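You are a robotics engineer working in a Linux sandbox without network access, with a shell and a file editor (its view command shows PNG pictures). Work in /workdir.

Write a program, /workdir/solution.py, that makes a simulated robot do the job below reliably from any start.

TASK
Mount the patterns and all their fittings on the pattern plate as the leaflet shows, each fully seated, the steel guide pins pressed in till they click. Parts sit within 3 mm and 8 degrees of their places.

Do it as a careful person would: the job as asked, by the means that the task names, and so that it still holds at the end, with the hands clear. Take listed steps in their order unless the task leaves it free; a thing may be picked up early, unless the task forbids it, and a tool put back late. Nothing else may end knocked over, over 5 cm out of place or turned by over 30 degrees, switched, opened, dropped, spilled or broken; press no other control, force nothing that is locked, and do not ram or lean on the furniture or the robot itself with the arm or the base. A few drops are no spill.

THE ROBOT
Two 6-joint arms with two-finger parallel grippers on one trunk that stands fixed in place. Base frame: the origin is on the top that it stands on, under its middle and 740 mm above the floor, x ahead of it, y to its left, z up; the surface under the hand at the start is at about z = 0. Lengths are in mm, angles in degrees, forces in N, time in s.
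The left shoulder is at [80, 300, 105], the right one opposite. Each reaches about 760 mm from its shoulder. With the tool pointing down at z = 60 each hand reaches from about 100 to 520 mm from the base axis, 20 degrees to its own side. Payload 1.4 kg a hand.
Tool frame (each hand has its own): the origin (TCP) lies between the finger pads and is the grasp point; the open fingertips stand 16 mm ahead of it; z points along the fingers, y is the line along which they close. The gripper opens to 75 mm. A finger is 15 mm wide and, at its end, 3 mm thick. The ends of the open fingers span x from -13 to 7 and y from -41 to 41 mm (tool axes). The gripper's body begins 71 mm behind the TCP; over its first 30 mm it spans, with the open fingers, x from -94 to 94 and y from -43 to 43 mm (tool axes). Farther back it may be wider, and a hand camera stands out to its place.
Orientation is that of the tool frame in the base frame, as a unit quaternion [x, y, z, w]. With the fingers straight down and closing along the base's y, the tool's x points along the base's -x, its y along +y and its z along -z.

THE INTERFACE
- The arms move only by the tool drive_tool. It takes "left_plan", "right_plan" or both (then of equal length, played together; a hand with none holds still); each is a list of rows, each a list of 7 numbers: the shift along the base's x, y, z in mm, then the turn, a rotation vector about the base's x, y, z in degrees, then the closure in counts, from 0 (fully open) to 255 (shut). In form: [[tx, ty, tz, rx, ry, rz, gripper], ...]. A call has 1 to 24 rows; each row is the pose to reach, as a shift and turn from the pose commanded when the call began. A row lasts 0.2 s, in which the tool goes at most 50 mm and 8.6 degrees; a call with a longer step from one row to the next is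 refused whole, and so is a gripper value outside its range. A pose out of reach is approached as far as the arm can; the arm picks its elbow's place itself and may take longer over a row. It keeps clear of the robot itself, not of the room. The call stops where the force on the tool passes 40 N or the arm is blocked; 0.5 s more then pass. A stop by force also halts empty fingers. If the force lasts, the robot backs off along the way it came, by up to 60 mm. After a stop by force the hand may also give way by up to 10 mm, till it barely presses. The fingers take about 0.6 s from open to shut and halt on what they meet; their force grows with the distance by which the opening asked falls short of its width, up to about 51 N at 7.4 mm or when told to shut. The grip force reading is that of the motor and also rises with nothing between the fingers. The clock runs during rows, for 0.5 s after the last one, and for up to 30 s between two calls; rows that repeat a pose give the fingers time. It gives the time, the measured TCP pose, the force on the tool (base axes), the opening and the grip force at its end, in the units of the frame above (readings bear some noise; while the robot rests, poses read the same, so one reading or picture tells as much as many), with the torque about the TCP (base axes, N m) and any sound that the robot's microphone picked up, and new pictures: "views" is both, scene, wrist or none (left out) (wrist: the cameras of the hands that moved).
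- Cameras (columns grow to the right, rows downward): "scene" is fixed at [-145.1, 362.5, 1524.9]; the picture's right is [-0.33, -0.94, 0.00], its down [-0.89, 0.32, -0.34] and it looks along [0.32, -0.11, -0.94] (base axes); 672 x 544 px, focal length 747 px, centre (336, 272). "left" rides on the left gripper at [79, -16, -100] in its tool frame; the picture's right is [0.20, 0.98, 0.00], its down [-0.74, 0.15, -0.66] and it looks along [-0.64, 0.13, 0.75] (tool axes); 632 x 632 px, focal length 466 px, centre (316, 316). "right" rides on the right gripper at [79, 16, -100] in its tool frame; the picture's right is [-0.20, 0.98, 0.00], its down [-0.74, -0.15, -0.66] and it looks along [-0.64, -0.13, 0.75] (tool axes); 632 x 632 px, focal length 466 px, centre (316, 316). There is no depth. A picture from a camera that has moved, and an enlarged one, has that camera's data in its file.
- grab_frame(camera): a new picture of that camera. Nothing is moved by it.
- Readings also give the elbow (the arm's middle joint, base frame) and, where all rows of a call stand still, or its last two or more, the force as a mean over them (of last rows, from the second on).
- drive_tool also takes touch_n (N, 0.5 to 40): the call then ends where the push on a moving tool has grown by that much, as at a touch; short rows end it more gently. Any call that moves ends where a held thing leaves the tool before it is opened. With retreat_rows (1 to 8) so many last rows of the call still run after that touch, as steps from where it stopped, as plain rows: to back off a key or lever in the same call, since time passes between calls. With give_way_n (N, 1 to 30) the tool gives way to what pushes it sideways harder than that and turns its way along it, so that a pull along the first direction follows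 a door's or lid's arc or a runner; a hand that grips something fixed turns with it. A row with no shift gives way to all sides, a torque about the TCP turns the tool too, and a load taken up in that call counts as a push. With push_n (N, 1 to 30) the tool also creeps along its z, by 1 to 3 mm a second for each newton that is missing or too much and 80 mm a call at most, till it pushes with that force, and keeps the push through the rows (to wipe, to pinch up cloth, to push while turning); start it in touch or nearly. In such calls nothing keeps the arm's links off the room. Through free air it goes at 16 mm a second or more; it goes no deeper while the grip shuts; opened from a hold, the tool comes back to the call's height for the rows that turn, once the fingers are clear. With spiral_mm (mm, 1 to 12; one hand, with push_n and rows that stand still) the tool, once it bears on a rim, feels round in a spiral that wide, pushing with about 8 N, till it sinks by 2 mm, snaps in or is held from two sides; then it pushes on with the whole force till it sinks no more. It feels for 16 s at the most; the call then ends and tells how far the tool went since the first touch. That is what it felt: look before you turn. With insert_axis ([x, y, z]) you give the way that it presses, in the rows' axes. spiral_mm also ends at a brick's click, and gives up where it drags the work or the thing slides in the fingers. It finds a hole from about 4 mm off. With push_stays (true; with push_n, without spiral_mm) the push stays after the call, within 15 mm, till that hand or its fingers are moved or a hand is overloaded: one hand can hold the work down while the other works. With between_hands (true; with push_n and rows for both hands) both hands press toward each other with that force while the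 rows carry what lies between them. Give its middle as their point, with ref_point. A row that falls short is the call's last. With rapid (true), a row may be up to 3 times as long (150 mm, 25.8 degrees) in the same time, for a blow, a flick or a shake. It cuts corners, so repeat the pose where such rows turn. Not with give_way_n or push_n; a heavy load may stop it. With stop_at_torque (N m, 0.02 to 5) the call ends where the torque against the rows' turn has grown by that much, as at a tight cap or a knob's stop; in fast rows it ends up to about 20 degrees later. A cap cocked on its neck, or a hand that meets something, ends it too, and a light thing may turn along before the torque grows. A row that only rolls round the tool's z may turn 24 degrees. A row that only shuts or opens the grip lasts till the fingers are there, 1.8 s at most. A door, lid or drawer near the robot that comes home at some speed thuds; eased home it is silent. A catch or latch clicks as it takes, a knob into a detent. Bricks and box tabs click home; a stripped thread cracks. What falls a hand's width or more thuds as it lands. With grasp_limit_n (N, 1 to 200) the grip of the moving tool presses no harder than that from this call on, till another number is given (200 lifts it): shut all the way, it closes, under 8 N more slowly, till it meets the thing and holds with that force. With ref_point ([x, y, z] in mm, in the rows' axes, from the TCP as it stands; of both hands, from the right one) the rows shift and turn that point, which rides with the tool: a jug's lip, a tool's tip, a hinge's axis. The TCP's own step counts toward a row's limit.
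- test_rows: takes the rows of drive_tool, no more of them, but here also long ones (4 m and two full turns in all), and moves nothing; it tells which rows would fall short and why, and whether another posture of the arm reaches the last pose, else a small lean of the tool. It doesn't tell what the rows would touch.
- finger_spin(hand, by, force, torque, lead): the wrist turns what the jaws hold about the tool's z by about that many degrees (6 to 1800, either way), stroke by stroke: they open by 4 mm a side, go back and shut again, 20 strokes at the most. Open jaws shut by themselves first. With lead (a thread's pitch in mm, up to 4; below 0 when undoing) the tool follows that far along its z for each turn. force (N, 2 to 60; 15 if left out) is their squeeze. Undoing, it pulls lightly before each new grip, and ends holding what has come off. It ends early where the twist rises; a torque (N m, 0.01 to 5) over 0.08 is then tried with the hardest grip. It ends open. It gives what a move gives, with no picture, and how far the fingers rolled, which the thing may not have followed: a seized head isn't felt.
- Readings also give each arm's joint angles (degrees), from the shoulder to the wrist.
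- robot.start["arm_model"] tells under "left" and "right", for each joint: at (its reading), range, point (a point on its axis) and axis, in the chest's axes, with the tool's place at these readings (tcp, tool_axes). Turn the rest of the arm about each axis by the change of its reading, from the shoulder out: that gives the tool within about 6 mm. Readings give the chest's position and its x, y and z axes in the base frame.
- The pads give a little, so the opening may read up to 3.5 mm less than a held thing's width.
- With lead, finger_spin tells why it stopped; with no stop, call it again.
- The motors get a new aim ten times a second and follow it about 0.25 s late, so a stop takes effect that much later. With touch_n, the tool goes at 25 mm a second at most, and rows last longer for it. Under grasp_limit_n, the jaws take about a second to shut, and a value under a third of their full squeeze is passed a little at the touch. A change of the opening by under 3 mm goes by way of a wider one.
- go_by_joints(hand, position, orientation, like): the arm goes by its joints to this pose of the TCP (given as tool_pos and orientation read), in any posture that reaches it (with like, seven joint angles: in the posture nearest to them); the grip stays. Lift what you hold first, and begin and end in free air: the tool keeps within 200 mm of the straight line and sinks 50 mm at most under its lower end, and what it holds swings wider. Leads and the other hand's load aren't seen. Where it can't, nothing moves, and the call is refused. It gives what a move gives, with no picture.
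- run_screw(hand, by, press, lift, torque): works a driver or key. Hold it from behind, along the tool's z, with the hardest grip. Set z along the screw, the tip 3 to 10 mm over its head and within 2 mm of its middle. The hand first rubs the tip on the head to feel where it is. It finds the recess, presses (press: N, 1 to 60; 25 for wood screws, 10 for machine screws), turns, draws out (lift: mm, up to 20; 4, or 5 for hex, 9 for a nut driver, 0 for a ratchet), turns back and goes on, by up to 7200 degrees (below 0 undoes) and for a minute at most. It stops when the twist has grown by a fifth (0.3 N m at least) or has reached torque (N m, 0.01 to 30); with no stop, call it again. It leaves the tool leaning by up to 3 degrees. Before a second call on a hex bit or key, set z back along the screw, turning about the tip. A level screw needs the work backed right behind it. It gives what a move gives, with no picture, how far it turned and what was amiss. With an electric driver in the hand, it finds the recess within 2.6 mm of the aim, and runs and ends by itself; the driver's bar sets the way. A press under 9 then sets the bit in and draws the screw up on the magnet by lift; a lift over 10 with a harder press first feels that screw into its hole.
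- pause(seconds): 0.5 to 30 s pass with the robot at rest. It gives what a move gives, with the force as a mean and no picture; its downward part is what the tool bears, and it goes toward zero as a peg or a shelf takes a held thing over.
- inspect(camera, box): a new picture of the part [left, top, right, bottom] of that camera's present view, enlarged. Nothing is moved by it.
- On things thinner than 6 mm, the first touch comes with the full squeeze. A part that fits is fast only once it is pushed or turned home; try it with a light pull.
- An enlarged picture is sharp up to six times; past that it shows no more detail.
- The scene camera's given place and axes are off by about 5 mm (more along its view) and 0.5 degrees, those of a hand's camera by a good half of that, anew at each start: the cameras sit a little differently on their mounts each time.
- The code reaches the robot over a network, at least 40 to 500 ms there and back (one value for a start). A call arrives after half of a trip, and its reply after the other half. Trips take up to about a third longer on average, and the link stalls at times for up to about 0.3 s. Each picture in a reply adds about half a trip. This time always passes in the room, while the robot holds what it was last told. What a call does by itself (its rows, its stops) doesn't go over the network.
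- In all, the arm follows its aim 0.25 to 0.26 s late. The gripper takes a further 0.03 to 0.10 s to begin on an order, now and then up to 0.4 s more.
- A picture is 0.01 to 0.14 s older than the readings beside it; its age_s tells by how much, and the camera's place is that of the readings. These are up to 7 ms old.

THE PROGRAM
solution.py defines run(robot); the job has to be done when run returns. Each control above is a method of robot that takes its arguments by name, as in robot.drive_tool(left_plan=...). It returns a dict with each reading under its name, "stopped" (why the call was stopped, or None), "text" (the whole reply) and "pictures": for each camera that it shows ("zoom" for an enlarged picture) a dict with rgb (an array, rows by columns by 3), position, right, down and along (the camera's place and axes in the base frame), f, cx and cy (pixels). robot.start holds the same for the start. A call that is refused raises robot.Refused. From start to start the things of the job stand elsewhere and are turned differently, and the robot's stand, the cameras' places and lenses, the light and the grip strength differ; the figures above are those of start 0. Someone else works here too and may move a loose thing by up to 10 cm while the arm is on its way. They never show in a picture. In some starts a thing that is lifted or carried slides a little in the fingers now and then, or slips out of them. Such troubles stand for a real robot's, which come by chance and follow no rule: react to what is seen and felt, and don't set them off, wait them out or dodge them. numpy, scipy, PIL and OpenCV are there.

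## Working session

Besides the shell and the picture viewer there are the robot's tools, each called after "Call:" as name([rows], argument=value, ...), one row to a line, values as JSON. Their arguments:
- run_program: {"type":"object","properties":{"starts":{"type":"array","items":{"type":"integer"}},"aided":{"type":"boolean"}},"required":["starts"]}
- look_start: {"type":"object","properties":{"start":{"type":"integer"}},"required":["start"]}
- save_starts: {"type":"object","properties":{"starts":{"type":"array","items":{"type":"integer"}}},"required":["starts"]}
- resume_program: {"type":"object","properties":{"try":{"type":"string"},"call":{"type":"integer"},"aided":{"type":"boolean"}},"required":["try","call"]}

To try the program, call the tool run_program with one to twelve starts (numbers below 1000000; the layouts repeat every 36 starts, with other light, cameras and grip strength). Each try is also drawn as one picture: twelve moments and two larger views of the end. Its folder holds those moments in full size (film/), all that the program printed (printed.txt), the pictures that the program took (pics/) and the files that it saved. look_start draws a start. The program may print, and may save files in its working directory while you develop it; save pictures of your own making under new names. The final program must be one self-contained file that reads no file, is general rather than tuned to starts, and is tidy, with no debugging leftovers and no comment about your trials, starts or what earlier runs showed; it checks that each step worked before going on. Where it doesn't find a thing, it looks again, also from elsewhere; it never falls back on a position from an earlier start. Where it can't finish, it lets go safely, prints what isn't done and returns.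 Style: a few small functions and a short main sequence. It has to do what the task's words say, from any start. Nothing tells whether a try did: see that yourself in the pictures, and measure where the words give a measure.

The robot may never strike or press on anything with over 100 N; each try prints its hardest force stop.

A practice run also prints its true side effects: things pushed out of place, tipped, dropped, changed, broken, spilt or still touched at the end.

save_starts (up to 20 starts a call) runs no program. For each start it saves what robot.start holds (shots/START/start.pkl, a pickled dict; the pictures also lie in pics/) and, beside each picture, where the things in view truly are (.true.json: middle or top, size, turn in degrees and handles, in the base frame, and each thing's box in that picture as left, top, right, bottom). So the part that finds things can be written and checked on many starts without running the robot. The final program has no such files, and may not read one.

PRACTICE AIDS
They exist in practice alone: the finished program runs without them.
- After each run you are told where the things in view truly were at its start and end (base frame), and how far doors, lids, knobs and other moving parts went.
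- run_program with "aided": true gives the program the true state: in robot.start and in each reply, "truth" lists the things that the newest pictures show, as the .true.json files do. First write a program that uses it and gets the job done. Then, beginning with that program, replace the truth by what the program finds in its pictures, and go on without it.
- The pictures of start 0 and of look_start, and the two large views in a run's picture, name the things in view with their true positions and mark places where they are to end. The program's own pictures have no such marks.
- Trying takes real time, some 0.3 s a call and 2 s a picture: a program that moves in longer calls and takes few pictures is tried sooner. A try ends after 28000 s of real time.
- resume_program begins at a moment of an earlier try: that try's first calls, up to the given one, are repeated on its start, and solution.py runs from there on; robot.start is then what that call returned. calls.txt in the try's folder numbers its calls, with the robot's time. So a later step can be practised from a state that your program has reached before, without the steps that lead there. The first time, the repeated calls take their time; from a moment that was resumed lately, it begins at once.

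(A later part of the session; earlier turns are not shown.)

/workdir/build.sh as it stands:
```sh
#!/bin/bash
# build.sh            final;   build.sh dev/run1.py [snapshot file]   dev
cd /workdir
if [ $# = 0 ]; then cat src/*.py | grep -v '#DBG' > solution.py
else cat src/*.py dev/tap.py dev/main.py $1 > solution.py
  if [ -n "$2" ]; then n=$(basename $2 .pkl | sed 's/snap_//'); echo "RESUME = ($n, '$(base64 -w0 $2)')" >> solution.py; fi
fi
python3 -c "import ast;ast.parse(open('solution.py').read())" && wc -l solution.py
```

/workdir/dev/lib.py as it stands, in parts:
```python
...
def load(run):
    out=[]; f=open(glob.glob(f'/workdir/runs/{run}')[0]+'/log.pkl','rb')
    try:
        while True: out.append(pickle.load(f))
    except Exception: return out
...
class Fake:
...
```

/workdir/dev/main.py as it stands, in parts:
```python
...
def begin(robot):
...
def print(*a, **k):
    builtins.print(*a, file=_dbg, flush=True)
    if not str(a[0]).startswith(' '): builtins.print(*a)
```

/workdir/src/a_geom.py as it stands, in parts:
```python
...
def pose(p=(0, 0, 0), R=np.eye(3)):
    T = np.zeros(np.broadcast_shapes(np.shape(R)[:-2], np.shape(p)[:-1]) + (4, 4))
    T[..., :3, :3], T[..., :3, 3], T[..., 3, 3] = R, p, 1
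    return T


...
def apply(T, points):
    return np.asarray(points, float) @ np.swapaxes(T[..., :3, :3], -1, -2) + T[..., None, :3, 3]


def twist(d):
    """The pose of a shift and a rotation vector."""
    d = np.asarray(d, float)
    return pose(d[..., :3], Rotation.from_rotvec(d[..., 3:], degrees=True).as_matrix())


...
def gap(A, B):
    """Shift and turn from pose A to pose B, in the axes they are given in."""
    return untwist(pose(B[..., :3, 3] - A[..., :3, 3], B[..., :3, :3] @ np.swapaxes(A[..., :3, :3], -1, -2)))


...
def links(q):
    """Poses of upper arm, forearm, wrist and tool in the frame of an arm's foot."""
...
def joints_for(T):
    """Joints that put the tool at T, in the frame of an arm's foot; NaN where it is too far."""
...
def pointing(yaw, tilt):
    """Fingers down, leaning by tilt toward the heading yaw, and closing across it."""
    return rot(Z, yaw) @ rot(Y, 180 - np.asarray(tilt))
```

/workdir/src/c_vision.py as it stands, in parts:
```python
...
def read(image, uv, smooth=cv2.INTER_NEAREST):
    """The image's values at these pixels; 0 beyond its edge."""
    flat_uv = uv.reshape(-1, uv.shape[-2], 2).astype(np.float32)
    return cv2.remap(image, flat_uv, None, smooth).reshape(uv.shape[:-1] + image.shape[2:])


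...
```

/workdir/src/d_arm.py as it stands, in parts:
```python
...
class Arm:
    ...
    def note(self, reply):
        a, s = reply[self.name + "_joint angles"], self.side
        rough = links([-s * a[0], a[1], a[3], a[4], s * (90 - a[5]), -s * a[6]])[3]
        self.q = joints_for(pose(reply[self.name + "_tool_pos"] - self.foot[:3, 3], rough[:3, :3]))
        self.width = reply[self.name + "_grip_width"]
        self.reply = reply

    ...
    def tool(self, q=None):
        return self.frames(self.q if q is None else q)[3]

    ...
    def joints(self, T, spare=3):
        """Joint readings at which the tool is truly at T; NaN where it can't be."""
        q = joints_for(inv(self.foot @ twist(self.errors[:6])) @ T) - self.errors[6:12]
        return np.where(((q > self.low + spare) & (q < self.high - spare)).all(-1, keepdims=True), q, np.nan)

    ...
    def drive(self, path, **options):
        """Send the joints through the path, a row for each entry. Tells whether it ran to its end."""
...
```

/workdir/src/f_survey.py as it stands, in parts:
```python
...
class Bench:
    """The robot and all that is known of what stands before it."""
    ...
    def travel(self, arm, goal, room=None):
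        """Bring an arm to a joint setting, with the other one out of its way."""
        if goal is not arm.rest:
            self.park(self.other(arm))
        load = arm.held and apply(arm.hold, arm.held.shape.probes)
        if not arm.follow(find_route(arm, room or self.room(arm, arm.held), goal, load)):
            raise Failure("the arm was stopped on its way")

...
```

```bash
cd /workdir && cat src/h_plan.py src/i_handle.py src/j_main.py; for f in dev/tap.py dev/main.py dev/run1.py dev/x1.py dev/lib.py dev/pics.py dev/ed.py; do echo "#### $f"; cat $f; done
```

```text
# ---------------------------------------------------------------- planning

PAD = np.array([-2, 0, 10])  # the middle of the fingertips' pads
ALL_ROUND = range(0, 360, 15)
SPARE = 14  # by how much the fingers open beyond what they take
HOVER = 45

# Where a part may be taken: x of the place, width, heights, headings of the hand, shifts along the heading.
GRIPS = {
    "sprue base": [(0, 46, (15, 18, 21), ALL_ROUND, (0,))],
    "runner bar": [(6, 18, (14.5, 17), (0, 180), (0, -14, 14, -40, 40)), (53.5, 34, (16, 18, 20), ALL_ROUND, (0,))],
    "gate block": [(0, 18, (14, 16), (90, 270), (0, -2, 2, -4, 4)), (0, 26, (12, 14, 16), (0, 180), (0, -3, 3))],
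    "flange pattern": [(0, 38, (26.5, 29, 31), ALL_ROUND, (0,))],
    "wheel pattern": [(0, 56, (16, 19, 22), ALL_ROUND, (0,))],
    "bearing pattern": [(0, 29, (35, 41), (0, 180), (0,)), (0, 49, (28, 30), (90, 270), (0,))],
    "lever pattern": [(-22.5, 34, (26.5, 28.5), ALL_ROUND, (0,))],
    "core print": [(0, 22, (21, 24, 27), ALL_ROUND, (0, -4, 4))],
    "sprue pin": [(0, 24, (52, 64, 40, 74), ALL_ROUND, (0, -4, 4))],
    "riser pin": [(0, 28, (40, 48, 30), ALL_ROUND, (0, -4, 4))],
    "guide pin": [(0, 16, (38, 47, 29), ALL_ROUND, (0, -4, 4))],
}


@dataclass
class Grasps:
    tools: np.ndarray  # the tool's poses in the part's frame
    holds: np.ndarray  # the same once the fingers, if they came askew, have squared the part
    askew: np.ndarray
    widths: np.ndarray
    openings: np.ndarray
    drawbacks: np.ndarray
    family: np.ndarray  # the same for grasps that the part's symmetry makes alike


@cache
def grasps(kind):
    shape, rows = SHAPES[kind], []
    tilts = [*range(-30, 41, 10), 45, 50] + [-90, -60, -50, -45, -40, 55, 60, 75, 90] * bool(shape.peg)
    for k, (x, width, heights, headings, shifts) in enumerate(GRIPS[kind]):
        for variant, (height, shift, tilt) in enumerate(product(heights, shifts, tilts)):
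            drawback = 2 * k + 0.4 * heights.index(height) + 0.25 * shifts.index(shift) + (shift / 25) ** 2
            for heading, askew in product(headings, (0, -18, 18, -32, 32) if tilt >= 30 and headings is not ALL_ROUND else (0,)):
                rows.append((x, height, shift, heading, askew, tilt, width, drawback + abs(askew) / 2,
                             (k * 1000 + variant) * 360 + heading % (shape.symmetry or 1)))
    x, height, shift, heading, askew, tilt, width, drawback, family = np.array(rows).T
    pads = np.c_[x, 0 * x, height] + rot(Z, heading)[:, :, X] * shift[:, None]
    tools, holds = (pose(pads, pointing(heading + turn, tilt)) @ pose(-PAD) for turn in (askew, 0))
    opening = np.minimum(width + SPARE + 30 * (askew != 0), WIDE_OPEN)
    itself, free = Room([solid + (0, 0, 200) for solid in shape.solids]), np.ones(len(rows), bool)
    for poses, gaps in ((holds, width + 8), (tools, opening)):
        for w in set(gaps):
            free[gaps == w] &= itself.clear(apply(lifted(poses[gaps == w], 200), np.vstack(gripper_probes(w))), 1)
    return Grasps(*(a[free] for a in (tools, holds, askew != 0, width, opening, drawback)), np.unique(family[free], return_inverse=True)[1])


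def above(T, height):
    """A tool pose over T: straight up at first, and then drawn back a little if the hand leans."""
    return pose(T[..., :3, Z] * (1, 1, 0) * -0.6 * max(height - 15, 0) + (0, 0, height)) @ T


def hover_height(thing):
    return max(HOVER, thing.corners[:, Z].max() - thing.pose[Z, 3] - 10)


def effort(arm, room, thing, T, which=True):
    """How awkward each of the chosen grasps is with the thing at T; infinite where it can't be done."""
    options = grasps(thing.kind)
    cost, tools = np.full(len(options.tools), np.inf), T @ options.tools
    which = which & (abs(tools[:, Z, Y]) < 0.2) & (tools[:, Z, Z] < -0.5)
    tools, openings, askew = tools[which], options.openings[which], options.askew[which]
    q = arm.joints(tools) + 0 * arm.joints(above(tools, 15)) + 0 * arm.joints(above(tools, hover_height(replace(thing, pose=T))))
    swept = apply(tools[askew] @ inv(options.holds[which][askew]), thing.shape.probes)
    q[np.flatnonzero(askew)[~room.clear(swept * (1, 1, 0) + (0, 0, 9), 6)]] = np.nan
    tight = np.full(len(q), np.inf)
    for opening in set(openings):
        free = (openings == opening) & ~np.isnan(q[:, 0])
        for margin, drawback in ((2, 3), (4, 1.5), (7, 0.5), (12, 0)):
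            free[free] = room.admits(arm, q[free], opening, margin)
            tight[free] = drawback
    lean = np.degrees(np.arccos(-tools[:, Z, Z].clip(-1, 1)))
    limits = np.minimum(q - arm.low, arm.high - q)
    cost[which] = np.nan_to_num(tight + (lean / 30) ** 2 + ((1 - limits / (20, 20, 45, 8, 25, 15)).clip(0) ** 2).sum(1) * 4
                                + (q[:, 4] / 50) ** 2, nan=np.inf, posinf=np.inf)
    return cost


@dataclass
class Move:
    cost: float
    arm: Arm
    grasp: int
    target: np.ndarray  # where the thing goes
    final: bool = False


def best_move(arm, thing, taking, target, placing):
    """The cheapest pair of like grasps for taking a thing and for setting it down at the target."""
    options = grasps(thing.kind)
    placing, cheapest = np.where(options.askew, np.inf, placing), np.full(len(placing), np.inf)
    np.minimum.at(cheapest, options.family, placing)
    total = taking + options.drawbacks + cheapest[options.family]
    take = total.argmin()
    place = np.where(options.family == options.family[take], placing, np.inf).argmin()
    return Move(total[take], arm, take, target @ options.holds[place] @ inv(options.holds[take]))


def kin(kind, cost, most=12):
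    """The grasps that are like one of the cheapest."""
    options = grasps(kind)
    ranked = options.family[np.argsort(cost + options.drawbacks)[:np.isfinite(cost).sum()]]
    return np.isin(options.family, list(dict.fromkeys(ranked))[:most])


def waypoints(bench, thing, goal, takers, placers, count=40):
    """Poses on free parts of the table in which a thing may be set down to be taken anew."""
    room, stances = bench.room(without=thing), thing.shape.stances[:1 + (thing.pose[Z, Z] < 0.5)]
    spots = np.insert(RANDOM.uniform((150, bench.table[0, Y] + 90), (560, bench.table[1, Y] - 90), (3000, 2)), 2, 0, 1)
    poses = pose(spots, rot(Z, RANDOM.uniform(0, 360, len(spots)))) @ np.array(stances)[RANDOM.integers(len(stances), size=len(spots))]
    poses = poses[room.clear(apply(poses, thing.shape.probes) * (1, 1, 0) + (0, 0, 9), 30)]
    strain = sum(np.min([abs(norm(poses[:, :2, 3] - arm.foot[:2, 3], axis=1) - 340).clip(60) for arm in arms or bench.arms], 0)
                 for arms in (takers, placers))
    detour = sum(norm(poses[:, :2, 3] - T[:2, 3], axis=1) for T in (thing.pose, goal))
    return poses[np.argsort(strain + detour / 8 + RANDOM.uniform(0, 100, len(poses)))[:count]]


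def plan(bench, thing, goal):
    """The next move that brings a thing to its goal, or to where it can be taken anew."""
    rooms = {arm: bench.room(arm, thing) for arm in bench.arms}
    taking, placing = ({arm: effort(arm, rooms[arm], thing, T) for arm in rooms} for T in (thing.pose, goal))
    best = min((replace(best_move(arm, thing, taking[arm], goal, placing[arm]), final=True) for arm in rooms), key=lambda m: m.cost)
    if best.cost > 12:
        useful = {arm: kin(thing.kind, taking[arm]) | kin(thing.kind, placing[arm]) for arm in rooms}
        able = [[arm for arm in rooms if costs[arm].min() < 10] for costs in (taking, placing)]
        for T in waypoints(bench, thing, goal, *able):
            there = {arm: effort(arm, rooms[arm], thing, T, useful[arm]) for arm in rooms}
            first = min((best_move(arm, thing, taking[arm], T, there[arm]) for arm in rooms), key=lambda m: m.cost)
            onward = min(best_move(arm, thing, there[arm], goal, placing[arm]).cost for arm in rooms)
            first.cost += 6 + min(onward, 30 + norm(T[:2, 3] - goal[:2, 3]) / 20)
            best = min(best, first, key=lambda m: m.cost)
    if best.cost == np.inf:
        raise Failure("no hand can take it")
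    return best


# ---------------------------------------------------------------- handling


def settle(arm, T, tolerance, tries=4):
    """Bring the tool to T, making up for what the joints lag behind."""
    for _ in range(tries):
        arm.glide(T)
        miss = gap(arm.tool(), T)
        print("      settle", miss, arm.reply[arm.name + "_wrist_force"])  #DBG
        if norm(miss[:2]) < tolerance and abs(miss[Z]) < 2 * tolerance and norm(miss[3:]) < 1.5 * tolerance:
            break


def hover(bench, arm, T, heights):
    """Go to the first of some heights over T that the arm can reach with room to spare."""
    room, load = bench.room(arm, arm.held), arm.held and apply(arm.hold, arm.held.shape.probes)
    q = arm.joints(np.array([above(T, height) for height in heights]))
    worth = 1 * ~np.isnan(q[:, 0]) + room.admits(arm, q, arm.opening, 3, load) + room.admits(arm, q, arm.opening, 10, load)
    if not worth.any():
        raise Failure("it is out of reach")
    bench.travel(arm, q[worth.argmax()], room)


def take(bench, thing, move):
    arm, options, planned = move.arm, grasps(thing.kind), thing.pose
    grasp, low = options.tools[move.grasp], hover_height(thing)
    arm.opening = WIDE_OPEN
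    for heights in ((low + 50, low + 25, low), (low,)):
        hover(bench, arm, thing.pose @ grasp, heights)
        view = bench.look(arm)
        observe(bench, view, thing)
        if thing not in bench.things or (abs(gap(planned, thing.pose)) > 10).any():
            raise Failure("it is not where it was")
    found = fit(view, [thing], (4, 4, 2, 0.3, 0.3, 4), 6, others=bench.things)
    print("    take", untwist(inv(pose(thing.middle)) @ found.move @ pose(thing.middle)), round(found.share, 2), gap(planned, thing.pose))  #DBG
    T = found.move @ thing.pose @ grasp
    arm.opening = options.openings[move.grasp]
    arm.glide(above(T, 15 + (low - HOVER) / 2))
    settle(arm, above(T, 15), 1.5, 2)
    settle(arm, T, 1, 3)
    arm.hold = inv(arm.tool()) @ T @ inv(options.holds[move.grasp])
    arm.grip(0)
    print("    grip", arm.width, arm.reply[arm.name + "_finger_force"], gap(arm.tool(), T))  #DBG
    if abs(arm.width - options.widths[move.grasp] + 1) > 5:
        let_go(arm, options.openings[move.grasp], low)
        raise Failure("the fingers missed it")
    arm.held = thing
    arm.glide(above(T, 15))
    arm.glide(above(T, low), keep=0)


def let_go(arm, opening, height):
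    T, arm.held = arm.tool(), None
    arm.grip(opening)
    arm.glide(above(T, 15), keep=0.5)
    arm.glide(above(T, height), keep=0, rest=2)


def sight_held(bench, view):
    """Measure how the thing lies in the hand."""
    arm, thing = view.arm, view.arm.held
    axes = arm.tool() @ pose(PAD)
    found = fit(view, [replace(thing, floor=-100)], (4, 2.5, 4, 1.5, 6, 1.5), 24, axes)
    print("    held", untwist(inv(axes) @ found.move @ axes), round(found.share, 2), found.count, np.sqrt(np.diag(found.spread)))  #DBG
    if found.share < 0.5:
        raise Failure("it can't be made out in the hand")
    thing.pose = found.move @ thing.pose
    arm.hold = inv(arm.tool()) @ thing.pose


def sight_assembly(bench, view, holder, point):
    """The move from where a holder on the plate is thought to be to where this view has it."""
    axes = pose(point)
    found = fit(view, bench.mounted, (8, 8, 5, 1, 1, 1.5), 20, axes, bench.things)
    print("    plate", untwist(inv(axes) @ found.move @ axes), round(found.share, 2), found.count, np.sqrt(np.diag(found.spread)))  #DBG
    if found.share < 0.4:
        raise Failure("the plate can't be made out")
    if holder is bench.plate:
        return found.move
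    others = [replace(t, pose=found.move @ t.pose) if t in bench.mounted else t for t in bench.things if t is not holder]
    fine = fit(view, [replace(holder, pose=found.move @ holder.pose)], (1, 1, 0.3, 0.2, 0.2, 0.5), 5, axes, others)
    print("    holder", untwist(inv(axes) @ fine.move @ axes), round(fine.share, 2), fine.count)  #DBG
    return fine.move @ found.move if fine.share > 0.5 else found.move


def mount(bench, move, holder):
    arm, thing = move.arm, move.arm.held
    depth = thing.shape.peg or PLATE_TOP - RECESS_FLOOR
    hover(bench, arm, move.target @ inv(arm.hold), (HOVER, 60, 80))
    for height in (depth + 14, depth + 6):
        view = bench.look(arm)
        sight_held(bench, view)
        T = sight_assembly(bench, view, holder, move.target[:3, 3]) @ move.target @ inv(arm.hold)
        settle(arm, above(T, height), 1, 2)
    settle(arm, above(T, depth + 2.5), 0.5)
    for height in (depth - 2, 0, 0):
        arm.glide(lifted(T, height))
        print("      down", height, gap(arm.tool(), T), gap(arm.tool(), arm.tool(arm.aim))[:3], arm.reply[arm.name + "_wrist_force"], arm.reply.get("sound"))  #DBG
    let_go(arm, grasps(thing.kind).widths[move.grasp] + SPARE, hover_height(thing))
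    arm.grip(WIDE_OPEN)
    view = bench.look(arm)
    thing.pose, thing.floor = move.target, move.target[Z, 3] + depth + 0.5
    shift = sight_assembly(bench, view, bench.plate, thing.middle)
    axes = pose(thing.middle)
    found = fit(view, [replace(thing, pose=shift @ thing.pose)], (3, 3, 3, 3, 3, 3), 12, axes, [t for t in bench.things if t is not thing])
    print("    check", untwist(inv(axes) @ found.move @ axes), round(found.share, 2), found.count)  #DBG
    bench.mounted.append(thing)


def set_down(bench, move):
    arm, thing = move.arm, move.arm.held
    hover(bench, arm, move.target @ inv(arm.hold), (HOVER, 60, 80))
    sight_held(bench, bench.look(arm))
    T = move.target @ inv(arm.hold)
    settle(arm, above(T, 6), 1, 3)
    for height in (0, -1):
        arm.glide(lifted(T, height))
        print("      down", height, gap(arm.tool(), T), gap(arm.tool(), arm.tool(arm.aim))[:3], arm.reply[arm.name + "_wrist_force"])  #DBG
    thing.pose, thing.floor = move.target, -10
    let_go(arm, grasps(thing.kind).widths[move.grasp] + SPARE, hover_height(thing))


# -------------------------------------------------------------------- task

PIN_HOLDERS = [("core print", ("flange pattern", "wheel pattern", "lever pattern")), ("sprue pin", ("sprue base",)),
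               ("riser pin", ("runner bar",)), ("guide pin", ("bush",))]


def steps(bench):
    """The leaflet's steps: a kind of part, what takes it, and its pose in that."""
    for kind, x, y, turn in RECESSES:
        yield kind, bench.plate, flat(x, y, RECESS_FLOOR, turn)
    for kind, holders in PIN_HOLDERS:
        for holder in [thing for thing in bench.mounted if thing.kind in holders]:
            x, z = holder.shape.hole
            yield kind, holder, flat(x, 0, z - SHAPES[kind].peg)


def fetch(bench, kind, goal):
    """Get a part of this kind into a hand that can bring it to the goal, by way of the table if need be."""
    for _ in range(8):
        if kind in bench.missing():
            search(bench, kind, bench.last_seen.get(kind))
        things = [thing for thing in bench.loose() if thing.kind == kind]
        if not things:
            raise Failure("it is nowhere to be seen")
        thing = min(things, key=lambda t: norm(t.middle - goal[:3, 3]))
        bench.last_seen[kind] = thing.middle
        move = plan(bench, thing, goal)
        G = grasps(kind); print(f"  {kind} {thing.middle.round()} {move.arm.name} c{move.cost:.1f} w{G.widths[move.grasp]} tilt {np.degrees(np.arcsin(-(move.target @ G.holds[move.grasp])[Z, X])):.0f} final {move.final} {move.target[:2, 3].round()} call {bench.robot.n}")  #DBG
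        try:
            take(bench, thing, move)
            if move.final:
                return move
            set_down(bench, move)
        except Failure as failure:
            print("FAILURE", bench.robot.n, kind, failure)  #DBG
            if move.arm.held:
                raise


def fit_part(bench, kind, holder, place):
    mount(bench, fetch(bench, kind, holder.pose @ place), holder)
#### dev/tap.py


class Tap:
    """dev only: logs calls and replies"""
    def __init__(s, robot):
        s.r = robot; s.start = robot.start; s.Refused = robot.Refused; s.n = 0; s.last = robot.start
        s.f = open('log.pkl', 'wb'); s.dump('start', {}, robot.start)
    def dump(s, name, kw, r):
        import pickle
        r = dict(r); r['pictures'] = {k: {**p, 'rgb': cv2.imencode('.png', p['rgb'])[1]} for k, p in (r.get('pictures') or {}).items()}
        pickle.dump((s.n, name, kw, r), s.f); s.f.flush()
    def __getattr__(s, name):
        def call(**kw):
            s.n += 1
            r = getattr(s.r, name)(**kw); s.dump(name, kw, r)
            if r.get('stopped'): print('   [stopped]', s.n, r['stopped'])
            return r
        return call
#### dev/main.py

RESUME = None
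def snapshot(b, k):
    import pickle
    r = b.robot; b.robot = None
    for a in b.arms: a.robot = None; a.reply = {x: y for x, y in a.reply.items() if x != 'pictures'}
    import io
    class P(pickle.Pickler):
        def reducer_override(s, o):
            return NotImplemented
        def persistent_id(s, o):
            return o.__name__ if isinstance(o, type) and o.__name__ in ('Bench', 'Arm', 'Thing', 'Sighting') else None
    import copyreg
    def plain(o): return dict(o.__dict__)
    T = list(dict.fromkeys(b.things + b.mounted))
    d = dict(k=k, arms=[{x: y for x, y in a.__dict__.items() if x not in ('lens', 'held', 'robot')} for a in b.arms], things=[plain(t) for t in T],
             mounted=[T.index(t) for t in b.mounted], table=b.table, leaflet=plain(b.leaflet), lens=[{**a.lens, 'rgb': a.lens['rgb'].shape} for a in b.arms])
    pickle.dump(d, open(f'snap_{r.n}.pkl', 'wb'))
    b.robot = r
    for a in b.arms: a.robot = r
def restore(robot, d):
    b = Bench.__new__(Bench); b.robot = robot; b.arms = []
    for x, lens in zip(d['arms'], d['lens']):
        a = Arm.__new__(Arm); a.__dict__.update(x); a.robot = robot; a.held = None; a.lens = {**lens, 'rgb': np.zeros(lens['rgb'], np.uint8)}; b.arms.append(a)
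    b.things = [Thing(**t) for t in d['things']]; b.mounted = [b.things[i] for i in d['mounted']]; b.plate = b.mounted[0]
    b.table, b.leaflet, b.unseen, b.sightings = d['table'], Thing(**d['leaflet']), [], []
    b.last_seen = {}
    return b
def begin(robot):
    import pickle, base64, time
    np.set_printoptions(precision=1, suppress=True, linewidth=200)
    robot = Tap(robot)
    if RESUME:
        d = pickle.loads(base64.b64decode(RESUME[1])); robot.n = RESUME[0]
        return restore(robot, d), d['k']
    b = Bench(robot); survey(b); print('survey', robot.n, round(time.process_time()), b.missing(), [(t.kind, round(float(t.score), 2)) for t in b.loose() if t.score < .7])
    return b, 0
import builtins
_dbg = open('dbg.txt', 'w')
def print(*a, **k):
    builtins.print(*a, file=_dbg, flush=True)
    if not str(a[0]).startswith(' '): builtins.print(*a)
#### dev/run1.py
def run(robot):
    b, k0 = begin(robot)
    for k, step in enumerate(steps(b)):
        if k < k0: continue
        snapshot(b, k)
        if k >= LAST: break
        fit_part(b, *step)
LAST = 3
#### dev/x1.py
def wiggle(arm, amp, yaw, n=24, per=8):
    base = arm.tool(arm.aim); k = np.arange(1, n + 1)
    r = np.interp(k, (0, n * .6, n * .85, n), (1, amp, amp, 0))
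    d = np.c_[r * np.cos(2 * np.pi * k / per), r * np.sin(2 * np.pi * k / per), 0 * k]
    arm.drive(arm.joints(pose(base[:3, 3] + d, rot(Z, yaw * r / amp * np.sin(2 * np.pi * k / 5.3)) @ base[:3, :3]), 0))
def trials(bench, move, holder, methods):
    arm, thing = move.arm, move.arm.held
    depth = thing.shape.peg or 6
    hover(bench, arm, move.target @ inv(arm.hold), (HOVER, 60, 80))
    rng = np.random.default_rng(1)
    for method in methods:
        view = bench.look(arm); sight_held(bench, view)
        T = sight_assembly(bench, view, holder, move.target[:3, 3]) @ move.target @ inv(arm.hold)
        off = rng.normal(0, .8, 2)
        A = flat(*off) @ T
        settle(arm, above(A, depth + 8), 1, 1); settle(arm, above(A, depth + 2), .7, 2)
        t0 = arm.reply['clock']; txt = ''
        if method == 'A':
            arm.drive(np.array([arm.aim] * 2), push_n=10, spiral_mm=4, insert_axis=[0, 0, -1]); txt = [l for l in arm.reply['text'].split('\n') if not l.startswith(('left_', 'right_', 'chest', 'clock'))]
            arm.aim = arm.q
        else:
            arm.glide(lifted(A, -2)); txt = 'first %.1f' % gap(T, arm.tool())[2]
            if gap(T, arm.tool())[2] > 2: wiggle(arm, 4, 1)
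        e = gap(T, arm.tool()); t1 = arm.reply['clock']
        view = bench.look(arm); sight_held(bench, view)
        S = sight_assembly(bench, view, holder, move.target[:3, 3]) @ move.target
        print('RES', method, off, 'enc', e, 'vis', gap(S, thing.pose), round(t1 - t0), txt)
        arm.glide(above(T, depth + 20), keep=0, rest=2)
def run(robot):
    b, k0 = begin(robot)
    kind, holder, place = next(steps(b))
    move = fetch(b, kind, holder.pose @ place)
    trials(b, move, holder, 'ABABABABAB')
#### dev/lib.py
import glob,pickle,sys,time,os,json
for f in sorted(glob.glob('/workdir/src/*.py')): exec(compile(open(f).read(),f,'exec'))
np.set_printoptions(precision=2,suppress=True,linewidth=200)
def cam_of(p):
    U,_,V=np.linalg.svd(np.array([p['right'],p['down'],p['along']]).T); return pose(p['position'],U@V)
def show(view,things=(),gamma=.7,col=(0,255,255),s=1):
    im=(255*(view.rgb/255).clip(0,1)**gamma).astype(np.uint8); im[view.open==0]//=2
    im=cv2.resize(im,None,fx=s,fy=s,interpolation=cv2.INTER_CUBIC)
    for t in things:
        e=(plate_edges if t.kind=='plate' else part_edges)(view,t)
        for q in view.project(apply(t.pose,e.points)):
            if abs(q).max()<3000: cv2.circle(im,(int(((q[0]+.5)*s-.5)*8),int(((q[1]+.5)*s-.5)*8)),6,col,-1,cv2.LINE_AA,3)
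    return im
def sheet(ims,cols=3,out='/workdir/v/a.png',scale=1):
    ims=[cv2.resize(i,None,fx=scale,fy=scale,interpolation=cv2.INTER_AREA) for i in ims]
    h=max(i.shape[0] for i in ims); w=max(i.shape[1] for i in ims)
    ims=[np.pad(i,((0,h-i.shape[0]),(0,w-i.shape[1]),(0,0))) for i in ims]; ims+=[ims[0]*0]*(-len(ims)%cols)
    cv2.imwrite(out,np.vstack([np.hstack(ims[i:i+cols]) for i in range(0,len(ims),cols)])[...,::-1])
def load(run):
    out=[]; f=open(glob.glob(f'/workdir/runs/{run}')[0]+'/log.pkl','rb')
    try:
        while True: out.append(pickle.load(f))
    except Exception: return out
def pic(p): return {**p,'rgb':cv2.imdecode(p['rgb'],cv2.IMREAD_COLOR)} if p['rgb'].ndim<3 else p
class Fake:
    Refused=Exception
    def __init__(s,L): s.start=dict(L[0][3]); s.start['pictures']={k:pic(p) for k,p in s.start['pictures'].items()}
def views_of(L,b,errors=True):
    """yield (n, view) for hand pictures, replaying the readings"""
    for n,name,kw,rep in L[1:]:
        if 'left_tool_pos' in rep:
            for a in b.arms: a.note(rep)
        if name=='grab_frame' and kw['camera']!='scene':
            a=b.arms[kw['camera']=='right']; p=pic(rep['pictures'][kw['camera']])
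            class R: grab_frame=staticmethod(lambda camera:{'pictures':{camera:p}})
            a.robot=R; v=b.look(a); v.n=n; yield v
def scene_of(L,k=-1):
    p=pic([r['pictures']['scene'] for _,_,_,r in L if 'scene' in r['pictures']][k]); return View(p,cam_of(p))
def survey_of(run):
    L=load(run); b=Bench(Fake(L)); e,P=pickle.load(open(f'/workdir/runs/{run}/cal.pkl','rb'))
    for a,x in zip(b.arms,e): a.errors=x
    b.plate=Thing('plate',P); return b,list(views_of(L,b))
def truth_of(s):
    out={}
    for f in glob.glob(f'/workdir/shots/{s}/pics/*.true.json'):
        for t in json.load(open(f))['things']: out[t['name'],tuple(t['centre'])]=t
    return list(out.values())
#### dev/pics.py
exec(open('/workdir/dev/lib.py').read())
run=sys.argv[1]; ns=eval(sys.argv[2]); sc=float(sys.argv[3]) if len(sys.argv)>3 else .5
crop=eval(sys.argv[4]) if len(sys.argv)>4 else (0,0,672,544)
ims=[]
for n,name,kw,rep in load(run):
    if n in ns:
        for k,p in rep['pictures'].items():
            im=(255*(pic(p)['rgb']/255)**.75).astype(np.uint8)[crop[1]:crop[3],crop[0]:crop[2]]
            im=cv2.resize(im,None,fx=sc,fy=sc,interpolation=cv2.INTER_AREA); cv2.putText(im,f'{n} {k}',(3,14),0,.5,(0,255,255),1); ims.append(im)
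sheet(ims,max(1,min(len(ims),1500//ims[0].shape[1])))
#### dev/ed.py
def sub(f,a,b):
    f='/workdir/src/'+f; s=open(f).read(); assert s.count(a)==1,(f,a,s.count(a)); open(f,'w').write(s.replace(a,b))
def cut(f,a,b,new):
    f='/workdir/src/'+f; s=open(f).read(); i=s.index(a); j=s.index(b,i+1) if b else len(s); open(f,'w').write(s[:i]+new+s[j:])
```

View /workdir/start0/pics/000_scene.png

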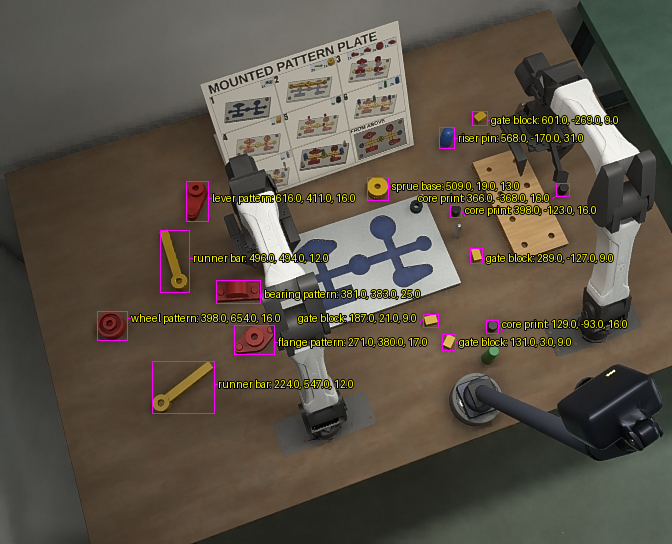

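```bash
cd /workdir && cat > dev/lag.py <<'E'
exec(open('/workdir/dev/lib.py').read())
for run in sys.argv[1:]:
    L=load(run); b=Bench(Fake(L))
    rows={a.name:[] for a in b.arms}
    for n,name,kw,rep in L[1:]:
        if name!='drive_tool': continue
        for a in b.arms:
            if a.name+'_plan' in kw:
                p=np.array(kw[a.name+'_plan']); T=links(a.aim)[3]
                aims=joints_for(pose(T[:3,3]+p[:,:3],twist(p[:,:6])[:,:3,:3]@T[:3,:3]))
                q0=a.q; a.note(rep); full=np.vstack([a.aim,aims]); a.aim=aims[-1]
                d=np.diff(full,axis=0); last=np.array([ (c[abs(c)>1e-3][-1] if (abs(c)>1e-3).any() else 0) for c in d.T])
                still=abs(d[-1]).max()<1e-3
                rows[a.name].append((n,len(p),still,a.q-q0,last,a.aim-a.q,a.q))
                if rep['stopped'] or 'out of reach' in rep['text']: a.aim=a.q; print('resync',n)
    for k,r in rows.items():
        print(run,k)
        for n,m,still,dq,last,lead,q in r[-45:] if k=='left' else []: print(n,m,int(still),'dq',dq.round(2),'lead',lead.round(2))
        for j in range(6):
            for s in(1,-1):
                v=np.array([x[5][j] for x in r if x[2] and x[3][j]*s>1 and x[4][j]*s>0])
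                if len(v): print('  j',j,s,len(v),v.mean().round(2),v.std().round(2),end=' |')
            print()
E
python3 dev/lag.py 014_start0
```

```text
014_start0 left
12 12 1 dq [-47.26 -23.6   16.19 -47.39 -26.93 -35.2 ] lead [-0.26 -0.4   0.47 -0.65 -0.36 -0.49]
14 13 1 dq [-30.4   -7.22 -20.1   44.83 -19.89  33.  ] lead [-0.2  -0.25 -0.17  0.19 -0.25 -0.04]
16 10 1 dq [-35.27  24.35  -9.02  -1.53 -37.49 -14.97] lead [-0.02  0.31  0.03 -0.28 -0.23 -0.13]
18 17 1 dq [ 61.23  28.75 -27.72   7.73  57.9   -6.78] lead [ 0.03  0.18  0.03 -0.21  0.29  0.01]
20 24 0 dq [-33.4   -6.36   7.67  -1.48 -43.5  119.11] lead [-0.06  0.25  0.01  0.07 -0.11  0.29]
21 19 1 dq [-22.87   1.7    4.36   0.77 -29.9   81.92] lead [-0.11  0.06  0.04 -0.04 -0.28  0.32]
23 11 1 dq [  5.53 -42.09  26.13 -14.76  21.     6.74] lead [ 0.   -0.24  0.16 -0.19  0.08  0.08]
25 10 1 dq [-37.61  -7.1   22.1    0.62 -38.2  -26.12] lead [ 0.08  0.1   0.23  0.29 -0.15 -0.11]
27 17 1 dq [ 79.04  53.09 -57.66  -5.15  25.71 -11.35] lead [-0.08  0.65 -0.88  0.21  0.04 -0.42]
29 12 1 dq [ 41.99  -9.91  21.35 -35.93  18.8   41.98] lead [-0.03 -0.21 -0.02 -0.33  0.17 -0.11]
31 24 0 dq [ -23.75  -19.71    7.56   48.04   31.88 -148.45] lead [-0.25 -0.53  0.61 -0.08  0.19 -0.44]
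32 8 1 dq [ -3.85  -0.56   7.94   8.34   7.7  -23.45] lead [-0.09  0.43 -0.06  0.01  0.18 -0.06]
34 12 1 dq [ -6.87  -9.2  -14.17  -7.41   5.22 -51.37] lead [-0.07 -0.36  0.03 -0.62  0.11 -0.52]
36 11 1 dq [-26.28   9.15 -14.59   6.21 -31.93  18.22] lead [ 0.16  0.02  0.08 -0.07  0.    0.48]
38 9 1 dq [-21.35   0.2   14.81  -3.21  20.72  -9.86] lead [-0.15 -0.08  0.58 -0.88  0.38  0.02]
40 18 1 dq [ 85.15 -14.02 -12.4    4.91 -19.32   0.46] lead [ 0.11 -0.27  0.28 -0.19  0.2   0.26]
42 10 1 dq [ 16.89  29.53  -2.09 -33.62  18.85  -1.23] lead [ 0.07  0.17 -0.01 -0.58  0.19 -0.29]
44 12 1 dq [13.05 -0.24 15.39 20.23 39.17 -1.74] lead [ 0.17 -0.14  0.23 -0.06  0.34  0.18]
46 11 1 dq [ 20.83 -19.4   -5.83  11.45 -27.29  -4.66] lead [ 0.12 -0.31 -0.2   0.21 -0.1  -0.13]
48 10 1 dq [ 38.31 -21.51  27.73   0.48  -7.7    2.1 ] lead [-0.02 -0.56  0.52 -0.59 -0.3  -0.22]
50 18 1 dq [-18.77  16.65 -15.92  -5.26  -8.11  76.43] lead [-0.14  0.18 -0.19 -0.13 -0.07  0.1 ]
52 15 1 dq [-29.65 -13.35 -30.97  -0.66 -17.89  32.29] lead [-0.72 -0.02 -0.1   0.01 -0.2  -0.26]
100 18 1 dq [-48.1   83.72 -36.75   7.33   1.9   22.86] lead [-0.1   0.6  -0.34  0.03 -0.1   0.19]
102 20 1 dq [ 35.59 -41.45  54.61  -3.36  -4.5  -73.21] lead [ 0.13 -0.34  0.01  0.02  0.   -0.08]
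104 6 1 dq [ -0.04   0.75   9.67 -10.72   0.    -0.04] lead [ 0.22  0.15  0.29 -0.45  0.    0.01]
106 2 0 dq [ 0.74  1.94  4.7  -7.03 -0.2   0.34] lead [-0.13  0.34  0.05 -0.05  0.01 -0.2 ]
107 1 0 dq [-0.2  -0.02  0.15  0.06 -0.   -0.1 ] lead [-0.2   0.34 -0.01  0.22  0.06 -0.25]
108 1 0 dq [-0.11  1.22  1.89 -2.62  0.   -0.11] lead [-0.13  0.23  0.24 -0.21  0.12 -0.16]
109 2 1 dq [ 0.04  0.32 -0.16  0.14  0.1  -0.06] lead [-0.17 -0.09  0.39 -0.34  0.02 -0.1 ]
110 1 0 dq [-0.08 -0.81 -1.49  2.5  -0.09 -0.08] lead [-0.08 -0.84  0.09 -0.09  0.07  0.12]
111 2 0 dq [-0.02 -1.77 -5.1   6.76 -0.01 -0.02] lead [ 0.07 -0.67 -0.16  0.13  0.06  0.19]
112 24 0 dq [-83.08  16.68 -30.87  10.58   1.    75.82] lead [-0.09  0.58 -0.83  0.6  -0.02  0.01]
113 9 1 dq [-21.56   6.88  -8.25   3.27   0.3   19.64] lead [-0.2   0.6  -0.97  0.52 -0.11  0.13]
115 4 0 dq [-0.02 -1.18  7.68 -7.61  0.6   0.08] lead [-0.09 -0.28 -0.14 -0.02  0.02  0.06]
116 1 0 dq [-0.02 -0.32  0.54 -0.32 -0.1   0.08] lead [-0.02 -0.58 -0.24 -0.15  0.12 -0.1 ]
118 1 0 dq [ 0.15 -0.54  1.61 -2.07  0.1  -0.25] lead [-0.04 -0.32 -0.26  0.04  0.04  0.06]
119 1 0 dq [-0.25  0.06  0.71 -0.67 -0.1  -0.05] lead [ 0.12  0.13 -0.55  0.11 -0.    0.11]
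120 1 0 dq [ 0.22  0.21 -0.08 -0.13  0.1   0.02] lead [ 0.06  0.36 -0.75  0.32 -0.15  0.14]
121 1 0 dq [-0.03  0.04  0.66 -1.   -0.1  -0.03] lead [ 0.02  0.7  -0.81  0.58 -0.19  0.19]
122 1 0 dq [-0.15  0.14 -0.28  0.24 -0.   -0.05] lead [ 0.12  1.02  0.11 -0.23 -0.24  0.28]
123 1 0 dq [ 0.04 -0.16  0.69 -0.63 -0.1   0.04] lead [ 0.18  1.51  0.34 -0.41 -0.18  0.34]
124 2 1 dq [ 0.09  0.46  0.88 -0.54 -0.    0.09] lead [ 0.09  1.05 -0.53  0.13 -0.18  0.25]
125 1 0 dq [ 0.1  -0.19 -3.06  3.35  0.1   0.1 ] lead [-0.11 -0.14 -0.89  0.45 -0.19 -0.03]
126 4 1 dq [ 0.08 -1.04 -5.9   6.33  0.   -0.02] lead [-0.16  0.01 -0.96  0.65 -0.1  -0.06]
127 2 1 dq [-0.05 -0.23 -0.21  0.34 -0.    0.15] lead [-0.11  0.24 -0.75  0.31 -0.09 -0.21]
  j 0 1 13 0.04 0.09 |  j 0 -1 14 -0.14 0.19 |
  j 1 1 11 0.25 0.25 |  j 1 -1 15 -0.21 0.18 |
  j 2 1 14 0.19 0.22 |  j 2 -1 16 -0.18 0.4 |
  j 3 1 11 0.12 0.26 |  j 3 -1 13 -0.35 0.29 |
  j 4 1 13 0.17 0.14 |  j 4 -1 12 -0.14 0.15 |
  j 5 1 11 0.07 0.21 |  j 5 -1 14 -0.21 0.25 |
014_start0 right
  j 0 1 10 0.28 0.24 |  j 0 -1 13 -0.01 0.27 |
  j 1 1 10 0.36 0.24 |  j 1 -1 15 -0.28 0.23 |
  j 2 1 14 0.33 0.34 |  j 2 -1 11 -0.26 0.59 |
  j 3 1 10 0.2 0.33 |  j 3 -1 12 -0.32 0.27 |
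  j 4 1 10 0.36 0.16 |  j 4 -1 12 -0.2 0.1 |
  j 5 1 12 0.21 0.15 |  j 5 -1 10 -0.0 0.27 |
```

```bash
cd /workdir && cat > dev/x2.py <<'E'
def run(robot):
    b, k0 = begin(robot)
    np.set_printoptions(precision=2)
    rng = np.random.default_rng(1)
    arm = b.arms[0]
    S = np.array([0.35, 0.6, -0.8, 0.6, 0.4, 0.4])
    for p in ((90, 0), (-90, 0)):
        P = apply(b.plate.pose, [(*p, 100)])[0]
        d = P[:2] - arm.foot[:2, 3]
        T0 = pose(P, pointing(np.degrees(np.arctan2(d[1], d[0])), 10))
        b.travel(arm, arm.joints(T0))
        for name, amp, per, n in (('plain', 0, 2, 3), ('p2 n12 a2', 2, 2, 12), ('p2 n24 a3', 3, 2, 22), ('p4 n24 a1.5', 1.5, 4, 22), ('p2 n12 a4', 4, 2, 12), ('p3 n16 a2', 2, 3, 16)):
            E, C = [], []
            for _ in range(7):
                q = arm.joints(twist(np.r_[rng.uniform(-5, 5, 3), 0, 0, 0]) @ T0 @ twist(np.r_[0, 0, 0, rng.uniform(-1, 1, 3)]))
                k = np.arange(n)
                w = np.cos(2 * np.pi * k / per) * amp * (1 - k / (n - 1))
                arm.drive(q + np.outer(w, S))
                E.append(arm.q - q); C.append(gap(arm.tool(q), arm.tool()))
            print(name, round(norm(d)), 'J', np.mean(E, 0), np.std(E, 0), 'C', np.mean(C, 0)[:3], np.std(C, 0))
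E
./build.sh dev/x2.py runs/014_start0/snap_98.pkl
```

```text
1524 solution.py
```

Call:
resume_program(try="014_start0", call=98)

```text
start 0: the program ran to its end; ended at 514 s after 87 calls; force stops 0; side effects: none; picture: runs/017_start0/film.png
truly, at the start (base frame, mm): flange pattern middle [271.0, 380.0, 17.0], turned 100.0 degrees; wheel pattern middle [398.0, 654.0, 16.0], turned 43.0 degrees; bearing pattern middle [381.0, 383.0, 25.0], turned 74.0 degrees; lever pattern middle [616.0, 411.0, 16.0], turned 152.0 degrees; sprue base middle [509.0, 19.0, 13.0], turned 135.0 degrees; runner bar middle [224.0, 547.0, 12.0], turned 110.0 degrees; runner bar middle [496.0, 494.0, 12.0], turned -180.0 degrees; gate block middle [289.0, -127.0, 9.0], turned -97.0 degrees; gate block middle [131.0, 3.0, 9.0], turned -137.0 degrees; gate block middle [601.0, -269.0, 9.0], turned -162.0 degrees; gate block middle [187.0, 21.0, 9.0], turned 173.0 degrees; core print middle [366.0, -368.0, 16.0], turned -62.0 degrees; core print middle [129.0, -93.0, 16.0], turned -13.0 degrees; core print middle [398.0, -123.0, 16.0], turned -45.0 degrees; riser pin middle [568.0, -170.0, 31.0], turned -110.0 degrees; riser pin middle [543.0, -409.0, 31.0], turned -20.0 degrees
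truly, at the end (base frame, mm): flange pattern middle [271.0, 380.0, 17.0], turned 100.0 degrees; wheel pattern middle [398.0, 654.0, 16.0], turned 43.0 degrees; bearing pattern middle [381.0, 383.0, 25.0], turned 74.0 degrees; lever pattern middle [616.0, 411.0, 16.0], turned 152.0 degrees; sprue base middle [509.0, 19.0, 13.0], turned 135.0 degrees; runner bar middle [224.0, 547.0, 12.0], turned 110.0 degrees; runner bar middle [496.0, 494.0, 12.0], turned -180.0 degrees; gate block middle [289.0, -127.0, 9.0], turned -97.0 degrees; gate block middle [131.0, 3.0, 9.0], turned -137.0 degrees; gate block middle [601.0, -269.0, 9.0], turned -162.0 degrees; gate block middle [187.0, 21.0, 9.0], turned 173.0 degrees; core print middle [366.0, -368.0, 16.0], turned -62.0 degrees; core print middle [129.0, -93.0, 16.0], turned -13.0 degrees; core print middle [398.0, -123.0, 16.0], turned -45.0 degrees; riser pin middle [568.0, -170.0, 31.0], turned -110.0 degrees; riser pin middle [543.0, -409.0, 31.0], turned -20.0 degrees
plain 404 J [ 0.03 -0.24  0.56 -0.29 -0.05  0.  ] [0.15 0.39 0.31 0.31 0.25 0.19] C [-0.49  0.97 -0.79] [1.   0.79 2.48 0.45 0.29 0.1 ]
p2 n12 a2 404 J [-0.03 -0.17  0.32 -0.18  0.04  0.05] [0.04 0.08 0.16 0.14 0.08 0.15] C [-0.58  0.12 -0.22] [0.36 0.56 0.35 0.1  0.06 0.13]
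p2 n24 a3 404 J [-0.05 -0.18  0.37 -0.25 -0.02 -0.1 ] [0.07 0.1  0.19 0.11 0.09 0.11] C [-0.56  0.05 -0.45] [0.58 0.18 0.69 0.13 0.07 0.08]
p4 n24 a1.5 404 J [-0.03 -0.23  0.54 -0.31  0.02 -0.08] [0.04 0.15 0.14 0.08 0.06 0.06] C [-0.84  0.33 -0.83] [0.19 0.34 0.93 0.09 0.12 0.06]
p2 n12 a4 404 J [-0.06 -0.35  0.54 -0.3  -0.02 -0.11] [0.06 0.16 0.28 0.22 0.07 0.06] C [-0.96  0.27 -0.04] [0.41 0.25 0.49 0.06 0.1  0.08]
p3 n16 a2 404 J [-0.05 -0.24  0.43 -0.22  0.03 -0.09] [0.05 0.13 0.33 0.3  0.08 0.05] C [-0.93  0.17 -0.32] [0.32 0.31 0.82 0.13 0.04 0.04]
plain 313 J [-0.   -0.18  0.27  0.01 -0.03 -0.12] [0.08 0.35 0.41 0.28 0.15 0.16] C [-1.26  0.38 -0.27] [1.18 0.68 0.52 0.11 0.2  0.15]
p2 n12 a2 313 J [ 0.03 -0.18  0.34 -0.15  0.03 -0.1 ] [0.07 0.05 0.08 0.08 0.04 0.04] C [-0.86  0.27 -0.53] [0.24 0.39 0.36 0.04 0.04 0.07]
p2 n24 a3 313 J [-0.06 -0.17  0.29 -0.11 -0.08 -0.16] [0.08 0.05 0.05 0.07 0.09 0.06] C [-0.89  0.07 -0.39] [0.29 0.36 0.23 0.09 0.03 0.07]
p4 n24 a1.5 313 J [-0.09 -0.2   0.29 -0.11 -0.1  -0.11] [0.06 0.13 0.17 0.16 0.09 0.09] C [-0.92 -0.01 -0.24] [0.31 0.18 0.33 0.09 0.12 0.09]
p2 n12 a4 313 J [-0.05 -0.08  0.23 -0.12 -0.02 -0.08] [0.05 0.12 0.13 0.08 0.1  0.06] C [-0.66 -0.1  -0.61] [0.3  0.3  0.45 0.09 0.09 0.07]
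p3 n16 a2 313 J [-0.08 -0.13  0.22 -0.08 -0.01 -0.1 ] [0.05 0.07 0.13 0.13 0.13 0.09] C [-0.82 -0.22 -0.3 ] [0.22 0.23 0.41 0.11 0.08 0.07]
```

```bash
cd /workdir && cat > dev/lag2.py <<'E'
exec(open('/workdir/dev/lib.py').read())
def jac(q):
    T=links(q)[3]; g=gap(T,links(q+np.eye(6)*.01)[3])/.01  # per deg
    return np.c_[g[:,:3]/1000*57.296,g[:,3:]]   # rows: joints; m/rad, rad/rad
for run in sys.argv[1:]:
    L=load(run); b=Bench(Fake(L))
    rows={a.name:[] for a in b.arms}
    for n,name,kw,rep in L[1:]:
        if name!='drive_tool': continue
        for a in b.arms:
            if a.name+'_plan' in kw:
                p=np.array(kw[a.name+'_plan']); T=links(a.aim)[3]
                aims=joints_for(pose(T[:3,3]+p[:,:3],twist(p[:,:6])[:,:3,:3]@T[:3,:3]))
                a.note(rep); a.aim=aims[-1]
                w=np.r_[rep[a.name+'_wrist_force'],rep[a.name+'_wrist_torque']]
                rows[a.name].append(np.r_[a.aim-a.q,jac(a.q)@w])
                if rep['stopped'] or 'out of reach' in rep['text']: a.aim=a.q; print('resync',n)
    for k,r in rows.items():
        r=np.array(r)
        if len(r)<5: continue
        print(run,k,len(r))
        for j in range(6):
            A=np.c_[r[:,j],np.ones(len(r))]; x=np.linalg.lstsq(A,r[:,6+j],rcond=None)[0]
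            print(j,'Nm/deg',x.round(3),'corr',np.corrcoef(r[:,j],r[:,6+j])[0,1].round(2),'sd tau',r[:,6+j].std().round(2),'sd lead',r[:,j].std().round(2))
E
python3 dev/lag2.py 014_start0 013_start3; python3 - <<'E'
exec(open('/workdir/dev/lib.py').read())
L=load('017_start0'); print(L[-1][3]['text']); print(L[-1][3].keys())
E
```

```text
014_start0 left 50
0 Nm/deg [0.22 0.01] corr 0.16 sd tau 0.21 sd lead 0.16
1 Nm/deg [-0.38  0.08] corr -0.43 sd tau 0.4 sd lead 0.45
2 Nm/deg [-0.27  0.05] corr -0.17 sd tau 0.65 sd lead 0.42
3 Nm/deg [-0.03  0.04] corr -0.02 sd tau 0.44 sd lead 0.34
4 Nm/deg [-0.11 -0.  ] corr -0.2 sd tau 0.11 sd lead 0.2
5 Nm/deg [-0.03  0.  ] corr -0.14 sd tau 0.06 sd lead 0.25
014_start0 right 27
0 Nm/deg [-0.17 -0.02] corr -0.17 sd tau 0.29 sd lead 0.28
1 Nm/deg [-0.02  0.01] corr -0.03 sd tau 0.23 sd lead 0.39
2 Nm/deg [-0.06 -0.03] corr -0.08 sd tau 0.39 sd lead 0.54
3 Nm/deg [-0.11 -0.04] corr -0.14 sd tau 0.28 sd lead 0.38
4 Nm/deg [-0.08  0.01] corr -0.24 sd tau 0.1 sd lead 0.3
5 Nm/deg [-0.    0.01] corr -0.0 sd tau 0.06 sd lead 0.22
013_start3 left 27
0 Nm/deg [-0.24 -0.07] corr -0.23 sd tau 0.35 sd lead 0.34
1 Nm/deg [-0.06 -0.04] corr -0.08 sd tau 0.24 sd lead 0.33
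2 Nm/deg [-0.57 -0.18] corr -0.35 sd tau 0.72 sd lead 0.44
3 Nm/deg [ 0.23 -0.07] corr 0.23 sd tau 0.44 sd lead 0.44
4 Nm/deg [-0.03  0.02] corr -0.07 sd tau 0.16 sd lead 0.36
5 Nm/deg [-0.01  0.01] corr -0.06 sd tau 0.1 sd lead 0.43
013_start3 right 28
0 Nm/deg [ 0.12 -0.02] corr 0.08 sd tau 0.44 sd lead 0.3
1 Nm/deg [-0.18  0.05] corr -0.16 sd tau 0.48 sd lead 0.42
2 Nm/deg [-0.17 -0.04] corr -0.09 sd tau 0.96 sd lead 0.5
3 Nm/deg [0.19 0.03] corr 0.11 sd tau 0.67 sd lead 0.38
4 Nm/deg [0.02 0.02] corr 0.04 sd tau 0.21 sd lead 0.32
5 Nm/deg [0.12 0.02] corr 0.25 sd tau 0.14 sd lead 0.29
clock: 514.0
left_tool_pos: [353.3, 214.5, 97.2]
left_orientation: [0.165, 0.984, 0.01, 0.064]
left_wrist_force: [-0.9, 1.0, -0.7]
left_wrist_torque: [-0.02, 0.02, -0.01]
left_grip_width: 75.1
left_finger_force: 0.1
left_joint angles: [17.6, 10.6, 0.0, 98.5, 63.8, 92.1, -1.6]
left_elbow: [122.0, 280.0, 362.9]
right_tool_pos: [129.2, -493.0, 392.1]
right_orientation: [0.497, 0.71, -0.285, 0.41]
right_wrist_force: [-0.8, 0.2, 0.8]
right_wrist_torque: [0.02, 0.03, 0.0]
right_grip_width: 75.1
right_finger_force: 0.1
right_joint angles: [-71.0, -29.7, 0.0, 74.5, 75.3, 89.0, -0.4]
right_elbow: [21.6, -194.2, 333.5]
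left joints allow a turn about the tool's z of: [120.0, -120.0]
chest position: [-0.1, 0.0, 105.0]
chest axes: [[1.0, 0.0, 0.0], [0.0, 1.0, 0.0], [0.0, 0.0, 1.0]]
dict_keys(['stopped', 'text', 'clock', 'left_tool_pos', 'left_orientation', 'left_wrist_force', 'left_wrist_torque', 'left_grip_width', 'left_finger_force', 'left_joint angles', 'left_elbow', 'right_tool_pos', 'right_orientation', 'right_wrist_force', 'right_wrist_torque', 'right_grip_width', 'right_finger_force', 'right_joint angles', 'right_elbow', "left joints allow a turn about the tool's z of", 'chest position', 'chest axes', 'pictures'])
```

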